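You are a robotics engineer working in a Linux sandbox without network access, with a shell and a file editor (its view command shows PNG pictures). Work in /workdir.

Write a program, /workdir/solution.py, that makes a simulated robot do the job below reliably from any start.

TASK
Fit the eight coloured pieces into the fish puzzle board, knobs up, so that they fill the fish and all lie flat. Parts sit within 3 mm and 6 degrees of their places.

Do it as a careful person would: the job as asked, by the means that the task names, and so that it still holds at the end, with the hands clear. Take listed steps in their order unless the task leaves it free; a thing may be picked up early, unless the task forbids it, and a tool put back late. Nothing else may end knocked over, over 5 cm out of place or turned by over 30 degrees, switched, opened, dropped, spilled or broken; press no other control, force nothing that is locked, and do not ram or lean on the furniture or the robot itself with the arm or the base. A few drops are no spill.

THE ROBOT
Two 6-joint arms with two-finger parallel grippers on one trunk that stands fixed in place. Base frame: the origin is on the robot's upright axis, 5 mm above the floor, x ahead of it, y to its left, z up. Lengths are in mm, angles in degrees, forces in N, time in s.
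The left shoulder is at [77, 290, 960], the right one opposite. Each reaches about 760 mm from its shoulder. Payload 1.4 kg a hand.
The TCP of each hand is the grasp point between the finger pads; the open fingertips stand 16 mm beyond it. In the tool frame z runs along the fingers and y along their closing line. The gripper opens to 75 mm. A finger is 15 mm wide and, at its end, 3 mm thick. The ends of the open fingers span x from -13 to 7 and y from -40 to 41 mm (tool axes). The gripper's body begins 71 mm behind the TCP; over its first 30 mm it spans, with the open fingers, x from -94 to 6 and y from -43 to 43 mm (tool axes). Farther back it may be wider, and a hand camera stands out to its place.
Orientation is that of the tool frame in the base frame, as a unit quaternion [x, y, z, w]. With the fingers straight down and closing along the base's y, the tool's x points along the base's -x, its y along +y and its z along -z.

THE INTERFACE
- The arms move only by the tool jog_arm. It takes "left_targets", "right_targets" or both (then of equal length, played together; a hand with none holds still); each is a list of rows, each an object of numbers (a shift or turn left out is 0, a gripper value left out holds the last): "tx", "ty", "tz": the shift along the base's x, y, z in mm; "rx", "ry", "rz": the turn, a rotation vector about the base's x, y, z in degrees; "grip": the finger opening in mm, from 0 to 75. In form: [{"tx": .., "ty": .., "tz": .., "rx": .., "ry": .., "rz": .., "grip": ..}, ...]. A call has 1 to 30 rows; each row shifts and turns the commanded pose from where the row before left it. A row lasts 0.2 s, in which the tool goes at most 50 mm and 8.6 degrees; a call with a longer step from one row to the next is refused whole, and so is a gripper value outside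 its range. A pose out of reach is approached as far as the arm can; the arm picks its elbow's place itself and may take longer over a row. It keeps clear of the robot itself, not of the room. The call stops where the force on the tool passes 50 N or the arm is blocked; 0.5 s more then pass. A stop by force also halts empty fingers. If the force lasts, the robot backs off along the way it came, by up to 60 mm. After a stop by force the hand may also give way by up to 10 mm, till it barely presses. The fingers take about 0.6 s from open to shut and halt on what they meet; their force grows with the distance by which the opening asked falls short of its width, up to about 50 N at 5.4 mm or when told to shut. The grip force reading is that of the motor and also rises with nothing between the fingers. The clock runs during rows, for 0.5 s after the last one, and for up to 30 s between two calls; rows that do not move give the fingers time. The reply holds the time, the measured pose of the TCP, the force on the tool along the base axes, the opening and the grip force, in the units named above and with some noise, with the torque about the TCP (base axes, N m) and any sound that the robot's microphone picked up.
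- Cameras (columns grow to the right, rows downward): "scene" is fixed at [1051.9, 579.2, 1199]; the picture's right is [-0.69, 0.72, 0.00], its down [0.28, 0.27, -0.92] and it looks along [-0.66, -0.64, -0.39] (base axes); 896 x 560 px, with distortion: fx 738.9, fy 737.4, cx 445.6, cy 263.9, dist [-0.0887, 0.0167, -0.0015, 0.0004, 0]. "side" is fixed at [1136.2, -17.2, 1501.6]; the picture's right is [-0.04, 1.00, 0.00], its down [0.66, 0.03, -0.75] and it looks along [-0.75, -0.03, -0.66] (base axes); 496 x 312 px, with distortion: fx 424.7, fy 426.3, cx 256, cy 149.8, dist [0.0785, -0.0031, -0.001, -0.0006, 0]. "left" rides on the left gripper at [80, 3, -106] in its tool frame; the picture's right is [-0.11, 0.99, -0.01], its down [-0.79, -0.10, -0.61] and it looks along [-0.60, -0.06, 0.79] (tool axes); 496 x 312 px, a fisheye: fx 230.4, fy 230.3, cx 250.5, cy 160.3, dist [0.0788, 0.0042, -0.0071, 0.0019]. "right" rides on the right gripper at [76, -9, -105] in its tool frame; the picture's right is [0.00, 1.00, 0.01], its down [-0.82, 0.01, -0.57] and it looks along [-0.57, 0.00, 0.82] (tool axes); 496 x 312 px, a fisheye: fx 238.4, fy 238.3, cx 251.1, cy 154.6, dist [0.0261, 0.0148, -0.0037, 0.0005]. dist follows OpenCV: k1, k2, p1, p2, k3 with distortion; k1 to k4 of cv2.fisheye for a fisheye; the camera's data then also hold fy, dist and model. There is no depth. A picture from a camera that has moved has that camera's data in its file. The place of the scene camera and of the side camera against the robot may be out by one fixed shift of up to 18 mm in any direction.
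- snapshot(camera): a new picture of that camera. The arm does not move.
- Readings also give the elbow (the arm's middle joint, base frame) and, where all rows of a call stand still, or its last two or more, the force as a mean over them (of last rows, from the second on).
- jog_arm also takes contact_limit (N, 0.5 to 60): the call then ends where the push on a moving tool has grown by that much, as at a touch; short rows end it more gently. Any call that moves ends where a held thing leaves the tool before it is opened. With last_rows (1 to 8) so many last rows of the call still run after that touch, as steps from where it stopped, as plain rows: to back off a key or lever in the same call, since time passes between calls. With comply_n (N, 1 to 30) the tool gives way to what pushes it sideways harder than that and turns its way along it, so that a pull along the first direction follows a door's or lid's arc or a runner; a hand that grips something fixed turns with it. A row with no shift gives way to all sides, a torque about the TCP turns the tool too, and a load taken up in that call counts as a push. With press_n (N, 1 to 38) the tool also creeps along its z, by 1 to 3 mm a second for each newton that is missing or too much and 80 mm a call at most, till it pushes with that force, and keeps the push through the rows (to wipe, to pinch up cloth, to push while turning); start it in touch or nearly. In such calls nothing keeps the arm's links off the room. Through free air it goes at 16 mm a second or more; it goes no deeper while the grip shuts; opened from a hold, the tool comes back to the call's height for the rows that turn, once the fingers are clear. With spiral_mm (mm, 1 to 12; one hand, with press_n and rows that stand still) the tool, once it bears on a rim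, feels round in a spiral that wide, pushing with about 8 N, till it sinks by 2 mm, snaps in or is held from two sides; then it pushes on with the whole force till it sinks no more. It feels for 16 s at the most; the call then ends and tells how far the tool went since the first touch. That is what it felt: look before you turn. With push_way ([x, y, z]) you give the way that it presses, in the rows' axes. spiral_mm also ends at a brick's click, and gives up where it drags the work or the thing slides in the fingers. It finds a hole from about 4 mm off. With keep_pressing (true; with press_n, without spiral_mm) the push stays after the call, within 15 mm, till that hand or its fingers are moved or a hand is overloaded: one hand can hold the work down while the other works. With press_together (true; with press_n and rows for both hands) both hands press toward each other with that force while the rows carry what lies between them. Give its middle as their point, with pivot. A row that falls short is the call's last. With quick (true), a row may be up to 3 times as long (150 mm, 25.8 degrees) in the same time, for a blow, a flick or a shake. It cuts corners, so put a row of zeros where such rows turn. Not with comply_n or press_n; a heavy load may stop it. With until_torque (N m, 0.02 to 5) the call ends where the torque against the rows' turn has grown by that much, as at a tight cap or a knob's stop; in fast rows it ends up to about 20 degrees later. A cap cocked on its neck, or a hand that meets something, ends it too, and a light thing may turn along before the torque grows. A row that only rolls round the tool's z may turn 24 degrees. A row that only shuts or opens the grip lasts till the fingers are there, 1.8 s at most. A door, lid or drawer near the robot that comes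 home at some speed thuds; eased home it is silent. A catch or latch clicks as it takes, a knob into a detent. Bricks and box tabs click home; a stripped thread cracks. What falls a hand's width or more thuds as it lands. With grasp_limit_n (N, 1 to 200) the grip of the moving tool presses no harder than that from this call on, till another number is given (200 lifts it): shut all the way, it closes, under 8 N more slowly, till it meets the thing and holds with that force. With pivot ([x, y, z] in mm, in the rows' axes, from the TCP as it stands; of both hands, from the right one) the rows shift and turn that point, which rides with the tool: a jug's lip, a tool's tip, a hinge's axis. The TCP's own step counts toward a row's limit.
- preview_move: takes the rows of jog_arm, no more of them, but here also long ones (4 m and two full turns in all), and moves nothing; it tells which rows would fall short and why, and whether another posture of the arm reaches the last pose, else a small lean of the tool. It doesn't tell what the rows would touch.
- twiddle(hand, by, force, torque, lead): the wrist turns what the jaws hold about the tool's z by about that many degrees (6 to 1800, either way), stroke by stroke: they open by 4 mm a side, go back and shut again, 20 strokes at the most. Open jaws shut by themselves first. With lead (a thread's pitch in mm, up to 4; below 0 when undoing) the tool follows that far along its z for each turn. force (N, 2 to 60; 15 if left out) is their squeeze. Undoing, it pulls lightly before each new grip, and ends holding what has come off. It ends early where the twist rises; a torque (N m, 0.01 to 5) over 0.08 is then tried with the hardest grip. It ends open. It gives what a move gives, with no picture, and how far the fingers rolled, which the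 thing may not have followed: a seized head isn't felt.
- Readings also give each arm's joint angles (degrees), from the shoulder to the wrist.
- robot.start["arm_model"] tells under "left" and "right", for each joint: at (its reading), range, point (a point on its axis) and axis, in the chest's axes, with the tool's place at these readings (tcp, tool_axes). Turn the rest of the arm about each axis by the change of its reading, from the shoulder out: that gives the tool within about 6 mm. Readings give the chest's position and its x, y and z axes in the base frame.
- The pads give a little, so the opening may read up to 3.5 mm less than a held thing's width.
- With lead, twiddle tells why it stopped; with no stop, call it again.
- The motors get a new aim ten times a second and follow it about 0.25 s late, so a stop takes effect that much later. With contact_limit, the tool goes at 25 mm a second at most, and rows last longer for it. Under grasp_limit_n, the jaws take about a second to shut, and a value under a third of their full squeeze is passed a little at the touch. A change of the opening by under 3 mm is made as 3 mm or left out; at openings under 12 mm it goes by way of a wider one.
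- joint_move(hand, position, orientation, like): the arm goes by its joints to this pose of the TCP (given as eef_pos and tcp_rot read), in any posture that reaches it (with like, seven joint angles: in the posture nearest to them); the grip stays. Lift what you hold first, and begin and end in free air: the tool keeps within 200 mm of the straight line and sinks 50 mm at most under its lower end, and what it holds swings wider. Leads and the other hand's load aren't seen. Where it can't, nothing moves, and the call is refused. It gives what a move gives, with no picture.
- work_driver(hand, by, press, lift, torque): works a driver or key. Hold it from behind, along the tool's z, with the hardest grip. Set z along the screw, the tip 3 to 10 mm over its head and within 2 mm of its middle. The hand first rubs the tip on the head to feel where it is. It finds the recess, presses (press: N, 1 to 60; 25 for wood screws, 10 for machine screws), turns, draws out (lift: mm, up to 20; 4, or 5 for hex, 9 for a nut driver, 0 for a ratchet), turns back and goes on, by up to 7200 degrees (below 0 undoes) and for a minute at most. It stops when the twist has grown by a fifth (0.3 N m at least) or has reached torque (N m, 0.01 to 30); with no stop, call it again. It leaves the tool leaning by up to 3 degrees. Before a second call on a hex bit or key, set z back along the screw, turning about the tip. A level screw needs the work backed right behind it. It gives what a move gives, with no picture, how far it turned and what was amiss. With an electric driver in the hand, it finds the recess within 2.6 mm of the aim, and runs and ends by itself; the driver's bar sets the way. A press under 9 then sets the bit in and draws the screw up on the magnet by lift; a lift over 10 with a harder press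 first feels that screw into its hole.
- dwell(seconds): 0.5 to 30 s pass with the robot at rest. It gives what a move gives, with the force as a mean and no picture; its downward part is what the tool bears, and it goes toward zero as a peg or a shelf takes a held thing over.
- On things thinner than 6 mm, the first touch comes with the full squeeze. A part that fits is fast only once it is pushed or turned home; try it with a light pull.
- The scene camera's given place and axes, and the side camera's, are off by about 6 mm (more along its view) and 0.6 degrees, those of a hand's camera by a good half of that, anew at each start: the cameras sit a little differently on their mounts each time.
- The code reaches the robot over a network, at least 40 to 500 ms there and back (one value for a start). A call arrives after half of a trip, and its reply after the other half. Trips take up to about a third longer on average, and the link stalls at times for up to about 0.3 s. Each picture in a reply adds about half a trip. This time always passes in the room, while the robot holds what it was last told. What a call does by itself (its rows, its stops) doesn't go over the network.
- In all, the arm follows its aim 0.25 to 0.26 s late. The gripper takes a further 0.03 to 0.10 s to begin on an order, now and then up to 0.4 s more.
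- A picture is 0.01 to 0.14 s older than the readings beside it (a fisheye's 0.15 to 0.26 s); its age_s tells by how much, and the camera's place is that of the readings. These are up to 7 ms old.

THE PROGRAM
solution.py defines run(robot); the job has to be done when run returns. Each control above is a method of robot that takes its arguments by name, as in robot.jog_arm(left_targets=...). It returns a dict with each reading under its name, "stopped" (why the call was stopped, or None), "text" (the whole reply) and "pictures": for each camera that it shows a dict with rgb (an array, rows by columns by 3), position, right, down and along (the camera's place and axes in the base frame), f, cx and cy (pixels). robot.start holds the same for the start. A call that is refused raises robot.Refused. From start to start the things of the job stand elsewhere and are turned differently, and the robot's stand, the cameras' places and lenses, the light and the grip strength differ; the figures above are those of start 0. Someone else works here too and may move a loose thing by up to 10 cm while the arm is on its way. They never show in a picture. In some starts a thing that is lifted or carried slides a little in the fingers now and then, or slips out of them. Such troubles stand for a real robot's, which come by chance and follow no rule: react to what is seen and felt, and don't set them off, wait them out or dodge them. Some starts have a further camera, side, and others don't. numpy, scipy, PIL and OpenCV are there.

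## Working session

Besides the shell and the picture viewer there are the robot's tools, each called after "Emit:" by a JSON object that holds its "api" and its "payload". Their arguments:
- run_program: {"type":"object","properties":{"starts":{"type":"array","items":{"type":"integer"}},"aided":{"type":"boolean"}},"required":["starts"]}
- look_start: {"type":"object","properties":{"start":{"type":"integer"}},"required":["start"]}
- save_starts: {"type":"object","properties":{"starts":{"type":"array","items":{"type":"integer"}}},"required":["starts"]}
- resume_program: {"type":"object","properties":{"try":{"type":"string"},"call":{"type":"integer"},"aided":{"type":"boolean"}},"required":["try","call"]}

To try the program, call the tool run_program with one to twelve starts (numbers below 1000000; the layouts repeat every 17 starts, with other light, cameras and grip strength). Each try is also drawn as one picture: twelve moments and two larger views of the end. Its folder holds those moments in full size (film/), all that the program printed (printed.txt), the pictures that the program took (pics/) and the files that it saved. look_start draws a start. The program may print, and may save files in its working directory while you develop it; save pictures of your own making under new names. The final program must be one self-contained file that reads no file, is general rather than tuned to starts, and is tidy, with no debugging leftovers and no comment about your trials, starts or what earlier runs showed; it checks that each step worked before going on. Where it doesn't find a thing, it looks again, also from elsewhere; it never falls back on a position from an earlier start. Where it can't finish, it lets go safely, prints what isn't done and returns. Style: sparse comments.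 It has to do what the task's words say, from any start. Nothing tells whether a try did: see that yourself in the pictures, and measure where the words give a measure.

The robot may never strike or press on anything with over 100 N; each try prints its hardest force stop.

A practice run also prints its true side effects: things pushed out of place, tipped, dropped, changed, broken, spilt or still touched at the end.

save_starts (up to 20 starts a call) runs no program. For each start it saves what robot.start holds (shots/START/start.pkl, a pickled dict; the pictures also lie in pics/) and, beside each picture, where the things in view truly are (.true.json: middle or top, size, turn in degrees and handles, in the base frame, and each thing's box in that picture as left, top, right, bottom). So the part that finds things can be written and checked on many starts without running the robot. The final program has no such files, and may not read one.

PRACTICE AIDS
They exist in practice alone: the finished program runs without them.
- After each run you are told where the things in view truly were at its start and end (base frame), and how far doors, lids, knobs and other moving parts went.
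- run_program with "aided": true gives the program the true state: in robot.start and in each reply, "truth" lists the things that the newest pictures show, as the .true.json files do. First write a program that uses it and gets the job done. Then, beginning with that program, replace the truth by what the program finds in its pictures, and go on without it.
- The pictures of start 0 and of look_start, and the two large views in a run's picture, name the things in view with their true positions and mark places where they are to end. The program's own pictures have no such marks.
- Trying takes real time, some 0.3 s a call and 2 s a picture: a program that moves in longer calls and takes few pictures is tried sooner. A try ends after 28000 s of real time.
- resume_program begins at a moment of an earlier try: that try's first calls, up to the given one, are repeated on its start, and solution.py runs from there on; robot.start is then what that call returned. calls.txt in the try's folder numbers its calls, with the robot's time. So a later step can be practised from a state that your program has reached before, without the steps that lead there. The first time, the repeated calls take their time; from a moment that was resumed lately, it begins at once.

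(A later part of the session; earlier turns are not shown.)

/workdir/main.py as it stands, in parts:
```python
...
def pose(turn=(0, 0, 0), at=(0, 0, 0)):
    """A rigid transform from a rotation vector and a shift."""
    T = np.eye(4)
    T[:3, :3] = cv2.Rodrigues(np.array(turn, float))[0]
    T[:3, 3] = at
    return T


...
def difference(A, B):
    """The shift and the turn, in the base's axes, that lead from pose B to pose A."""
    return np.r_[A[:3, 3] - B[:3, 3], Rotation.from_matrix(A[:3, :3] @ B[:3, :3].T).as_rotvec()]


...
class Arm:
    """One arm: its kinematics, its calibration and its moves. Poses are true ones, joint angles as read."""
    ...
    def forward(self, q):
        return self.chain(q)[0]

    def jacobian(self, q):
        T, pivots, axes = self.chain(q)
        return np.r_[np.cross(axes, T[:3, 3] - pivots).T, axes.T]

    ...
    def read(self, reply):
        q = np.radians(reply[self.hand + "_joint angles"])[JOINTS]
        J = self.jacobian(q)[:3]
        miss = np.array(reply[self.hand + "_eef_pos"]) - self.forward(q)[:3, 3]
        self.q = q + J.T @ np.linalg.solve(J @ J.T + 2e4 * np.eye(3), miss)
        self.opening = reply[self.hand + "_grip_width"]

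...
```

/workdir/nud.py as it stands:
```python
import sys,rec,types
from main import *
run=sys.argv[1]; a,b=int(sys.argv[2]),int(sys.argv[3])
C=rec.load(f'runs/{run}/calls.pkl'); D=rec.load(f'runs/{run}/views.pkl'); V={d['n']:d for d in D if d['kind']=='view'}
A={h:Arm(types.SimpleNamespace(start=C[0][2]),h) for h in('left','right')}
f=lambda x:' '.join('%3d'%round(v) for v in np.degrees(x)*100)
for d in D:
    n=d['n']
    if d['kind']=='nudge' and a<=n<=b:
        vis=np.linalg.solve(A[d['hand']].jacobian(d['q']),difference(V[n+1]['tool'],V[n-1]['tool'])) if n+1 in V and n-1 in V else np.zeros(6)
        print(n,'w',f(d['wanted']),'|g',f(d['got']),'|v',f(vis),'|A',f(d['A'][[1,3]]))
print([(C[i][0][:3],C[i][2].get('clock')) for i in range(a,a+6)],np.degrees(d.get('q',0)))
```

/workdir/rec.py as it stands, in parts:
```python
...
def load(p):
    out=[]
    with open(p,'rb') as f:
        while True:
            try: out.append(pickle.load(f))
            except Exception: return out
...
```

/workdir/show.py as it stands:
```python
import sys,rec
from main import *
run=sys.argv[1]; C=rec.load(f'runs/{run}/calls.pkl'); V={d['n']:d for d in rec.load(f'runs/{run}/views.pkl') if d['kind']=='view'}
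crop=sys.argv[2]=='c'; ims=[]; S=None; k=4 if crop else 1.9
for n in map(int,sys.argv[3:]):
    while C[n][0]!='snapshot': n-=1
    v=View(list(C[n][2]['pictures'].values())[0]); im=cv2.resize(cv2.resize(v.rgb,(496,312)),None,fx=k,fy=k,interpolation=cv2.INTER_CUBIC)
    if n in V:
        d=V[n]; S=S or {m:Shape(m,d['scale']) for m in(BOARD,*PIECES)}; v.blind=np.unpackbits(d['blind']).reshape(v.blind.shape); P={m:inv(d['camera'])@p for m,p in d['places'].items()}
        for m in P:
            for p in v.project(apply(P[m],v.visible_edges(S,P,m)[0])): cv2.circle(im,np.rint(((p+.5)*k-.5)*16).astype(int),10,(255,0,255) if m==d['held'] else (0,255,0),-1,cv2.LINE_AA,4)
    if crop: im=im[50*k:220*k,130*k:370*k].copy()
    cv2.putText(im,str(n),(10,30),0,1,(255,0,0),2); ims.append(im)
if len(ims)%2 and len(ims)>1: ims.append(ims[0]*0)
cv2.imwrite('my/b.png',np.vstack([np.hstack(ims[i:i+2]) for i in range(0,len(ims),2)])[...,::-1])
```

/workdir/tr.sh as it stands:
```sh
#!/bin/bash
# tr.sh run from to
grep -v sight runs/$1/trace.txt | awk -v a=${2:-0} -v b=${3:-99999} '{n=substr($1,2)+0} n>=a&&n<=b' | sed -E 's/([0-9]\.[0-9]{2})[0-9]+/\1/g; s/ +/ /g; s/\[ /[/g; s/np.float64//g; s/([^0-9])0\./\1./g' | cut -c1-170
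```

```bash
cd /workdir
cat > t7.py <<'EOF'
import sys,rec,types
from main import *
for run,hand in(('013_start0','right'),('013_start4','right'),('012_start16','right')):
    C=rec.load(f'runs/{run}/calls.pkl'); a=Arm(types.SimpleNamespace(start=C[0][2]),hand); X=[];Y=[];N=[];Q=[]
    for n,(name,kw,r) in enumerate(C):
        if isinstance(r,str): continue
        if name=='joint_move' and kw['hand']==hand: T=pose(Rotation.from_quat(kw['orientation']).as_rotvec(),kw['position'])
        elif name=='jog_arm' and hand+'_targets' in kw:
            for w in kw[hand+'_targets']:
                T=T.copy(); T[:3,3]+=[w['tx'],w['ty'],w['tz']]; T[:3,:3]=pose(np.radians([w['rx'],w['ry'],w['rz']]))[:3,:3]@T[:3,:3]
            a.read(r); qc=a.q+np.linalg.solve(a.jacobian(a.q),difference(T,a.forward(a.q))); qc=qc+np.linalg.solve(a.jacobian(qc),difference(T,a.forward(qc)))
            tau=a.jacobian(a.q).T@np.r_[np.array(r[hand+'_force'])/1000,r[hand+'_torque']]
            X.append(np.degrees(qc-a.q)); Y.append(-tau); N.append(n); Q.append(np.degrees(a.q))
            extra=[k for k in r if k not in C[0][2] and k!='truth']
            if extra: print(n,extra,[r[k] for k in extra])
    X,Y,Q=np.array(X),np.array(Y),np.array(Q)
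    print(run,'slope Nm/deg',[np.polyfit(X[:,j],Y[:,j],1).round(3).tolist() for j in range(6)])
    kp=np.radians([80,80,80,10,10,10])
    if run=='013_start0':
        for n,x,y,q in zip(N,X,Y,Q):
            if n<66 and n%3==0 or 138<n<166: print(n,x,y/kp-x,q[2].round())
    if run=='013_start4':
        for n in(58,60,62,64,66): print(n,C[n][0],[C[n][2].get(hand+k) for k in('_eef_pos','_force','_torque','_joint angles')])
EOF
python t7.py; python show.py 013_start4 f 59 63
```

```text
4 ["right joints allow a turn about the tool's z of"] [[130.0, -120.0]]
12 ["right joints allow a turn about the tool's z of"] [[80.0, -160.0]]
14 ["right joints allow a turn about the tool's z of"] [[110.0, -130.0]]
16 ["right joints allow a turn about the tool's z of"] [[150.0, -90.0]]
18 ["right joints allow a turn about the tool's z of"] [[130.0, -120.0]]
38 ["right joints allow a turn about the tool's z of"] [[140.0, -100.0]]
40 ["right joints allow a turn about the tool's z of"] [[110.0, -130.0]]
42 ["right joints allow a turn about the tool's z of"] [[80.0, -160.0]]
44 ["right joints allow a turn about the tool's z of"] [[200.0, -50.0]]
46 ["right joints allow a turn about the tool's z of"] [[180.0, -60.0]]
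48 ["right joints allow a turn about the tool's z of"] [[160.0, -70.0]]
50 ["right joints allow a turn about the tool's z of"] [[140.0, -100.0]]
52 ["right joints allow a turn about the tool's z of"] [[80.0, -160.0]]
54 ["right joints allow a turn about the tool's z of"] [[60.0, -180.0]]
56 ["right joints allow a turn about the tool's z of"] [[130.0, -120.0]]
57 ["right joints allow a turn about the tool's z of"] [[20.0, -10.0]]
59 ["right joints allow a turn about the tool's z of"] [[20.0, -10.0]]
61 ["right joints allow a turn about the tool's z of"] [[20.0, -10.0]]
63 ["right joints allow a turn about the tool's z of"] [[20.0, -10.0]]
65 ["right joints allow a turn about the tool's z of"] [[20.0, -10.0]]
67 ["right joints allow a turn about the tool's z of"] [[20.0, -10.0]]
69 ["right joints allow a turn about the tool's z of"] [[20.0, -10.0]]
71 ["right joints allow a turn about the tool's z of"] [[20.0, -10.0]]
73 ["right joints allow a turn about the tool's z of"] [[20.0, -10.0]]
75 ["right joints allow a turn about the tool's z of"] [[20.0, 0.0]]
76 ["right joints allow a turn about the tool's z of"] [[140.0, -90.0]]
77 ["right joints allow a turn about the tool's z of"] [[20.0, -70.0]]
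79 ["right joints allow a turn about the tool's z of"] [[30.0, -70.0]]
81 ["right joints allow a turn about the tool's z of"] [[20.0, -70.0]]
83 ["right joints allow a turn about the tool's z of"] [[20.0, -70.0]]
85 ["right joints allow a turn about the tool's z of"] [[20.0, -70.0]]
87 ["right joints allow a turn about the tool's z of"] [[20.0, -70.0]]
90 ["right joints allow a turn about the tool's z of"] [[20.0, -70.0]]
92 ["right joints allow a turn about the tool's z of"] [[20.0, -70.0]]
94 ["right joints allow a turn about the tool's z of"] [[20.0, -70.0]]
96 ["right joints allow a turn about the tool's z of"] [[20.0, -70.0]]
99 ["right joints allow a turn about the tool's z of"] [[20.0, -70.0]]
101 ["right joints allow a turn about the tool's z of"] [[20.0, -70.0]]
103 ["right joints allow a turn about the tool's z of"] [[20.0, -70.0]]
104 ['left_mean force', 'right_mean force', "right joints allow a turn about the tool's z of"] [[3.96, 1.11, 1.07], [5.66, 2.56, 0.29], [20.0, -70.0]]
105 ["right joints allow a turn about the tool's z of"] [[10.0, -70.0]]
107 ["right joints allow a turn about the tool's z of"] [[130.0, -120.0]]
108 ["right joints allow a turn about the tool's z of"] [[130.0, -120.0]]
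127 ["right joints allow a turn about the tool's z of"] [[170.0, -70.0]]
128 ["right joints allow a turn about the tool's z of"] [[170.0, -70.0]]
130 ["right joints allow a turn about the tool's z of"] [[170.0, -70.0]]
132 ["right joints allow a turn about the tool's z of"] [[170.0, -70.0]]
134 ["right joints allow a turn about the tool's z of"] [[170.0, -70.0]]
136 ["right joints allow a turn about the tool's z of"] [[170.0, -70.0]]
137 ["right joints allow a turn about the tool's z of"] [[100.0, -140.0]]
139 ["right joints allow a turn about the tool's z of"] [[100.0, -140.0]]
141 ["right joints allow a turn about the tool's z of"] [[100.0, -140.0]]
143 ["right joints allow a turn about the tool's z of"] [[100.0, -140.0]]
145 ["right joints allow a turn about the tool's z of"] [[100.0, -140.0]]
147 ["right joints allow a turn about the tool's z of"] [[100.0, -140.0]]
149 ["right joints allow a turn about the tool's z of"] [[100.0, -140.0]]
151 ["right joints allow a turn about the tool's z of"] [[100.0, -140.0]]
153 ["right joints allow a turn about the tool's z of"] [[100.0, -140.0]]
155 ["right joints allow a turn about the tool's z of"] [[100.0, -140.0]]
157 ["right joints allow a turn about the tool's z of"] [[100.0, -140.0]]
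159 ["right joints allow a turn about the tool's z of"] [[100.0, -140.0]]
161 ["right joints allow a turn about the tool's z of"] [[100.0, -140.0]]
163 ["right joints allow a turn about the tool's z of"] [[100.0, -140.0]]
165 ["right joints allow a turn about the tool's z of"] [[100.0, -140.0]]
167 ["right joints allow a turn about the tool's z of"] [[100.0, -140.0]]
169 ["right joints allow a turn about the tool's z of"] [[100.0, -140.0]]
171 ["right joints allow a turn about the tool's z of"] [[100.0, -140.0]]
173 ["right joints allow a turn about the tool's z of"] [[100.0, -140.0]]
175 ["right joints allow a turn about the tool's z of"] [[100.0, -140.0]]
177 ["right joints allow a turn about the tool's z of"] [[100.0, -140.0]]
179 ["right joints allow a turn about the tool's z of"] [[100.0, -140.0]]
181 ["right joints allow a turn about the tool's z of"] [[100.0, -140.0]]
183 ["right joints allow a turn about the tool's z of"] [[100.0, -140.0]]
185 ["right joints allow a turn about the tool's z of"] [[100.0, -140.0]]
187 ["right joints allow a turn about the tool's z of"] [[100.0, -140.0]]
189 ["right joints allow a turn about the tool's z of"] [[100.0, -140.0]]
191 ["right joints allow a turn about the tool's z of"] [[100.0, -140.0]]
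193 ["right joints allow a turn about the tool's z of"] [[100.0, -140.0]]
195 ["right joints allow a turn about the tool's z of"] [[100.0, -140.0]]
197 ["right joints allow a turn about the tool's z of"] [[100.0, -140.0]]
199 ["right joints allow a turn about the tool's z of"] [[100.0, -140.0]]
201 ["right joints allow a turn about the tool's z of"] [[100.0, -140.0]]
203 ["right joints allow a turn about the tool's z of"] [[100.0, -140.0]]
205 ["right joints allow a turn about the tool's z of"] [[100.0, -140.0]]
207 ["right joints allow a turn about the tool's z of"] [[100.0, -140.0]]
209 ["right joints allow a turn about the tool's z of"] [[100.0, -140.0]]
211 ["right joints allow a turn about the tool's z of"] [[100.0, -140.0]]
213 ["right joints allow a turn about the tool's z of"] [[100.0, -140.0]]
215 ["right joints allow a turn about the tool's z of"] [[100.0, -140.0]]
217 ["right joints allow a turn about the tool's z of"] [[100.0, -140.0]]
219 ["right joints allow a turn about the tool's z of"] [[100.0, -140.0]]
221 ["right joints allow a turn about the tool's z of"] [[100.0, -140.0]]
223 ["right joints allow a turn about the tool's z of"] [[100.0, -140.0]]
225 ["right joints allow a turn about the tool's z of"] [[100.0, -140.0]]
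227 ["right joints allow a turn about the tool's z of"] [[100.0, -140.0]]
229 ["right joints allow a turn about the tool's z of"] [[100.0, -140.0]]
230 ['left_mean force', 'right_mean force', "right joints allow a turn about the tool's z of"] [[2.56, 0.5, 0.67], [3.83, 1.62, 0.41], [100.0, -140.0]]
231 ["right joints allow a turn about the tool's z of"] [[100.0, -140.0]]
233 ["right joints allow a turn about the tool's z of"] [[20.0, -220.0]]
013_start0 slope Nm/deg [[0.654, 0.057], [-0.113, -0.007], [0.852, -0.141], [-0.653, -0.127], [-0.012, -0.017], [0.147, 0.01]]
12 [ 0.37  1.09 -0.98  0.55 -0.53  0.71] [-0.48 -1.77 -0.54 -8.46 -0.41  0.49] 77.0
18 [-0.37 -1.09  0.96 -0.86 -0.48  0.78] [ 0.2   1.32  0.14  6.72  0.82 -0.35] 110.0
42 [ 0.39  1.29 -0.65  0.49  1.14  0.8 ] [ -0.1   -2.02  -1.08 -12.97  -2.07   1.01] 55.0
48 [-0.17 -2.01  0.89 -1.27  0.65  0.45] [ 0.05  2.75  0.83 15.86 -0.37  1.67] 41.0
54 [ 0.53  1.21 -1.4   1.58  1.15  1.44] [ -0.07  -2.19  -0.65 -13.11  -1.7    0.53] 80.0
57 [0.36 0.74 0.45 0.27 0.99 0.76] [  0.31  -2.13  -2.42 -15.05  -1.69   2.07] 34.0
63 [ 0.13  0.32 -0.91  0.31 -0.2  -0.07] [-1.05  1.37  2.96 12.71  1.62 -2.14] 39.0
139 [ 0.36 -1.75  1.14 -1.41  1.11 -0.53] [ 0.01  2.35  0.05  9.85 -1.45  0.1 ] 48.0
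141 [ 0.12  0.05 -0.24  0.23  0.16 -0.09] [ 0.07 -0.26 -0.15 -2.9  -0.5   0.29] 48.0
143 [ 0.01  0.02  0.42 -0.55 -0.   -0.  ] [-0.47 -0.29 -1.07 -4.49  0.98  0.06] 47.0
145 [-0.06 -0.31  0.54 -0.15  0.02 -0.  ] [ 0.14 -0.32 -1.49 -5.99 -0.25  0.46] 47.0
147 [-0.05 -0.02  0.69 -0.51  0.04  0.  ] [-0.13  0.65  0.12  5.35  0.69 -0.4 ] 46.0
149 [ 0.07  0.12  0.02 -0.45  0.06 -0.  ] [ 0.23 -0.8  -1.03 -6.23 -1.    0.78] 46.0
151 [ 0.04 -0.83  0.07  0.24  0.04 -0.  ] [-0.23  0.52 -0.18  0.06  0.34  0.02] 48.0
153 [ 0.11  0.09 -0.05 -0.24  0.1  -0.09] [ -0.14  -1.3   -2.03 -13.98   0.04   0.74] 48.0
155 [-0.   -0.11  0.79 -0.02 -0.03  0.01] [-0.18  0.53 -0.44  1.49  0.33 -0.08] 47.0
157 [-0.04  0.04 -0.04 -0.01  0.13 -0.11] [ 0.21 -0.03 -0.04 -0.59 -0.56  0.18] 47.0
159 [-0.02  0.04  0.19 -0.09  0.05  0.06] [ 0.07  0.22  0.19  2.49 -0.19 -0.03] 47.0
161 [ 0.03 -0.02  0.31 -0.54  0.04  0.  ] [-0.28  0.51  0.44  5.39  0.6  -0.37] 46.0
163 [ 0.02  0.04 -0.09  0.03  0.07  0.  ] [-0.16  0.42  0.36  0.55  0.25 -0.06] 47.0
165 [-0.02  0.21 -0.1   0.06  0.06 -0.  ] [ 0.08 -0.86 -0.84 -6.03 -0.23  0.6 ] 47.0
4 ["right joints allow a turn about the tool's z of"] [[130.0, -120.0]]
12 ["right joints allow a turn about the tool's z of"] [[80.0, -160.0]]
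14 ["right joints allow a turn about the tool's z of"] [[110.0, -130.0]]
16 ["right joints allow a turn about the tool's z of"] [[150.0, -90.0]]
18 ["right joints allow a turn about the tool's z of"] [[130.0, -120.0]]
38 ["right joints allow a turn about the tool's z of"] [[140.0, -100.0]]
40 ["right joints allow a turn about the tool's z of"] [[110.0, -130.0]]
42 ["right joints allow a turn about the tool's z of"] [[80.0, -150.0]]
44 ["right joints allow a turn about the tool's z of"] [[210.0, -30.0]]
45 ["right joints allow a turn about the tool's z of"] [[210.0, -30.0]]
47 ["right joints allow a turn about the tool's z of"] [[210.0, -30.0]]
49 ["right joints allow a turn about the tool's z of"] [[200.0, -40.0]]
51 ["right joints allow a turn about the tool's z of"] [[180.0, -70.0]]
53 ["right joints allow a turn about the tool's z of"] [[50.0, -190.0]]
55 ["right joints allow a turn about the tool's z of"] [[30.0, -210.0]]
57 ["right joints allow a turn about the tool's z of"] [[130.0, -120.0]]
58 ["right joints allow a turn about the tool's z of"] [[50.0, -160.0]]
60 ["right joints allow a turn about the tool's z of"] [[50.0, -150.0]]
62 ["right joints allow a turn about the tool's z of"] [[50.0, -150.0]]
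64 ["right joints allow a turn about the tool's z of"] [[50.0, -150.0]]
66 ["right joints allow a turn about the tool's z of"] [[60.0, -150.0]]
68 ["right joints allow a turn about the tool's z of"] [[50.0, -150.0]]
70 ["right joints allow a turn about the tool's z of"] [[60.0, -150.0]]
72 ["right joints allow a turn about the tool's z of"] [[60.0, -150.0]]
74 ["right joints allow a turn about the tool's z of"] [[50.0, -150.0]]
76 ["right joints allow a turn about the tool's z of"] [[50.0, -150.0]]
78 ["right joints allow a turn about the tool's z of"] [[50.0, -150.0]]
80 ["right joints allow a turn about the tool's z of"] [[50.0, -150.0]]
82 ["right joints allow a turn about the tool's z of"] [[50.0, -150.0]]
84 ["right joints allow a turn about the tool's z of"] [[50.0, -150.0]]
85 ["right joints allow a turn about the tool's z of"] [[60.0, -150.0]]
87 ["right joints allow a turn about the tool's z of"] [[90.0, -160.0]]
88 ["right joints allow a turn about the tool's z of"] [[100.0, -140.0]]
90 ["right joints allow a turn about the tool's z of"] [[100.0, -150.0]]
92 ["right joints allow a turn about the tool's z of"] [[100.0, -150.0]]
94 ["right joints allow a turn about the tool's z of"] [[100.0, -150.0]]
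96 ["right joints allow a turn about the tool's z of"] [[100.0, -150.0]]
98 ["right joints allow a turn about the tool's z of"] [[100.0, -150.0]]
100 ["right joints allow a turn about the tool's z of"] [[100.0, -150.0]]
101 ['left_mean force', 'right_mean force', "right joints allow a turn about the tool's z of"] [[4.5, 1.87, 1.05], [0.51, -0.36, -0.67], [100.0, -150.0]]
102 ["right joints allow a turn about the tool's z of"] [[100.0, -150.0]]
104 ["right joints allow a turn about the tool's z of"] [[130.0, -110.0]]
134 ["right joints allow a turn about the tool's z of"] [[210.0, -30.0]]
136 ["right joints allow a turn about the tool's z of"] [[210.0, -30.0]]
138 ["right joints allow a turn about the tool's z of"] [[210.0, -30.0]]
140 ["right joints allow a turn about the tool's z of"] [[210.0, -30.0]]
142 ["right joints allow a turn about the tool's z of"] [[210.0, -30.0]]
144 ["right joints allow a turn about the tool's z of"] [[210.0, -30.0]]
145 ["right joints allow a turn about the tool's z of"] [[90.0, -150.0]]
147 ["right joints allow a turn about the tool's z of"] [[90.0, -150.0]]
149 ["right joints allow a turn about the tool's z of"] [[90.0, -150.0]]
151 ["right joints allow a turn about the tool's z of"] [[90.0, -150.0]]
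153 ["right joints allow a turn about the tool's z of"] [[90.0, -150.0]]
155 ["right joints allow a turn about the tool's z of"] [[90.0, -150.0]]
157 ["right joints allow a turn about the tool's z of"] [[90.0, -150.0]]
159 ["right joints allow a turn about the tool's z of"] [[90.0, -150.0]]
161 ["right joints allow a turn about the tool's z of"] [[90.0, -150.0]]
163 ["right joints allow a turn about the tool's z of"] [[90.0, -150.0]]
165 ["right joints allow a turn about the tool's z of"] [[90.0, -150.0]]
167 ["right joints allow a turn about the tool's z of"] [[90.0, -150.0]]
169 ["right joints allow a turn about the tool's z of"] [[90.0, -150.0]]
170 ['left_mean force', 'right_mean force', "right joints allow a turn about the tool's z of"] [[3.71, 0.73, 1.89], [0.53, -0.98, -0.31], [90.0, -150.0]]
171 ["right joints allow a turn about the tool's z of"] [[90.0, -150.0]]
173 ["right joints allow a turn about the tool's z of"] [[130.0, -120.0]]
193 ["right joints allow a turn about the tool's z of"] [[100.0, -140.0]]
195 ["right joints allow a turn about the tool's z of"] [[100.0, -140.0]]
197 ["right joints allow a turn about the tool's z of"] [[100.0, -140.0]]
199 ["right joints allow a turn about the tool's z of"] [[100.0, -140.0]]
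201 ["right joints allow a turn about the tool's z of"] [[100.0, -140.0]]
203 ["right joints allow a turn about the tool's z of"] [[100.0, -140.0]]
205 ["right joints allow a turn about the tool's z of"] [[100.0, -140.0]]
207 ["right joints allow a turn about the tool's z of"] [[100.0, -140.0]]
209 ["right joints allow a turn about the tool's z of"] [[100.0, -140.0]]
211 ["right joints allow a turn about the tool's z of"] [[100.0, -140.0]]
214 ["right joints allow a turn about the tool's z of"] [[100.0, -140.0]]
217 ["right joints allow a turn about the tool's z of"] [[100.0, -140.0]]
220 ["right joints allow a turn about the tool's z of"] [[100.0, -140.0]]
222 ["right joints allow a turn about the tool's z of"] [[100.0, -140.0]]
223 ["right joints allow a turn about the tool's z of"] [[100.0, -140.0]]
013_start4 slope Nm/deg [[0.541, 0.125], [-0.11, -0.067], [0.472, -0.26], [-0.298, -0.338], [-0.081, -0.054], [0.088, 0.022]]
58 jog_arm [[218.4, -415.6, 816.9], [0.8, 0.2, 1.5], [-0.03, 0.08, 0.07], [-46.4, 16.1, 0.0, 130.4, 44.9, 84.7, 26.8]]
60 jog_arm [[213.1, -418.6, 777.6], [1.3, 0.2, 5.2], [-0.02, 0.12, -0.04], [-48.0, 23.3, 0.0, 133.0, 35.5, 84.7, 25.9]]
62 jog_arm [[213.5, -418.8, 777.6], [1.4, -1.1, 1.9], [-0.01, 0.06, 0.02], [-47.9, 23.2, 0.0, 133.0, 35.4, 84.8, 26.3]]
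64 jog_arm [[213.9, -418.2, 777.5], [1.6, -1.2, 0.9], [-0.08, 0.07, 0.03], [-47.7, 23.2, 0.0, 133.0, 35.5, 84.9, 26.3]]
66 jog_arm [[213.5, -418.3, 777.6], [0.3, 0.3, 0.7], [-0.04, 0.07, 0.01], [-47.8, 23.2, 0.0, 133.0, 35.5, 84.9, 26.3]]
4 ["right joints allow a turn about the tool's z of"] [[130.0, -120.0]]
12 ["right joints allow a turn about the tool's z of"] [[80.0, -160.0]]
14 ["right joints allow a turn about the tool's z of"] [[110.0, -130.0]]
16 ["right joints allow a turn about the tool's z of"] [[150.0, -100.0]]
18 ["right joints allow a turn about the tool's z of"] [[130.0, -120.0]]
38 ["right joints allow a turn about the tool's z of"] [[140.0, -90.0]]
40 ["right joints allow a turn about the tool's z of"] [[120.0, -120.0]]
42 ["right joints allow a turn about the tool's z of"] [[90.0, -150.0]]
44 ["right joints allow a turn about the tool's z of"] [[210.0, -40.0]]
46 ["right joints allow a turn about the tool's z of"] [[190.0, -50.0]]
48 ["right joints allow a turn about the tool's z of"] [[150.0, -90.0]]
50 ["right joints allow a turn about the tool's z of"] [[90.0, -150.0]]
52 ["right joints allow a turn about the tool's z of"] [[70.0, -170.0]]
54 ["right joints allow a turn about the tool's z of"] [[30.0, -200.0]]
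56 ["right joints allow a turn about the tool's z of"] [[140.0, -110.0]]
57 ["right joints allow a turn about the tool's z of"] [[120.0, -120.0]]
58 ["right joints allow a turn about the tool's z of"] [[120.0, -110.0]]
59 ["right joints allow a turn about the tool's z of"] [[120.0, -110.0]]
60 ["right joints allow a turn about the tool's z of"] [[120.0, -110.0]]
61 ["right joints allow a turn about the tool's z of"] [[120.0, -110.0]]
62 ["right joints allow a turn about the tool's z of"] [[120.0, -120.0]]
63 ["right joints allow a turn about the tool's z of"] [[120.0, -120.0]]
64 ["right joints allow a turn about the tool's z of"] [[120.0, -110.0]]
65 ["right joints allow a turn about the tool's z of"] [[120.0, -110.0]]
66 ["right joints allow a turn about the tool's z of"] [[120.0, -110.0]]
67 ["right joints allow a turn about the tool's z of"] [[120.0, -110.0]]
68 ["right joints allow a turn about the tool's z of"] [[120.0, -110.0]]
69 ["right joints allow a turn about the tool's z of"] [[120.0, -110.0]]
70 ["right joints allow a turn about the tool's z of"] [[120.0, -110.0]]
71 ["right joints allow a turn about the tool's z of"] [[120.0, -110.0]]
72 ["right joints allow a turn about the tool's z of"] [[120.0, -110.0]]
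73 ["right joints allow a turn about the tool's z of"] [[120.0, -110.0]]
74 ["right joints allow a turn about the tool's z of"] [[120.0, -110.0]]
75 ["right joints allow a turn about the tool's z of"] [[120.0, -110.0]]
76 ["right joints allow a turn about the tool's z of"] [[120.0, -110.0]]
77 ["right joints allow a turn about the tool's z of"] [[120.0, -110.0]]
78 ["right joints allow a turn about the tool's z of"] [[120.0, -110.0]]
79 ["right joints allow a turn about the tool's z of"] [[120.0, -120.0]]
80 ["right joints allow a turn about the tool's z of"] [[120.0, -110.0]]
81 ["right joints allow a turn about the tool's z of"] [[120.0, -120.0]]
82 ["right joints allow a turn about the tool's z of"] [[120.0, -110.0]]
83 ["right joints allow a turn about the tool's z of"] [[120.0, -110.0]]
84 ["right joints allow a turn about the tool's z of"] [[120.0, -110.0]]
85 ["right joints allow a turn about the tool's z of"] [[120.0, -120.0]]
86 ["right joints allow a turn about the tool's z of"] [[120.0, -120.0]]
87 ["right joints allow a turn about the tool's z of"] [[120.0, -120.0]]
88 ["right joints allow a turn about the tool's z of"] [[120.0, -120.0]]
89 ["right joints allow a turn about the tool's z of"] [[120.0, -110.0]]
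90 ["right joints allow a turn about the tool's z of"] [[120.0, -110.0]]
91 ["right joints allow a turn about the tool's z of"] [[120.0, -110.0]]
92 ["right joints allow a turn about the tool's z of"] [[120.0, -120.0]]
93 ["right joints allow a turn about the tool's z of"] [[120.0, -120.0]]
94 ["right joints allow a turn about the tool's z of"] [[120.0, -110.0]]
95 ["right joints allow a turn about the tool's z of"] [[120.0, -110.0]]
96 ["right joints allow a turn about the tool's z of"] [[120.0, -110.0]]
97 ["right joints allow a turn about the tool's z of"] [[120.0, -120.0]]
98 ["right joints allow a turn about the tool's z of"] [[120.0, -110.0]]
99 ["right joints allow a turn about the tool's z of"] [[120.0, -110.0]]
100 ["right joints allow a turn about the tool's z of"] [[120.0, -120.0]]
101 ["right joints allow a turn about the tool's z of"] [[120.0, -120.0]]
102 ["right joints allow a turn about the tool's z of"] [[120.0, -120.0]]
012_start16 slope Nm/deg [[0.177, 0.001], [-0.128, -0.017], [0.829, 0.086], [-0.52, -0.039], [-0.019, -0.003], [0.104, -0.009]]
```

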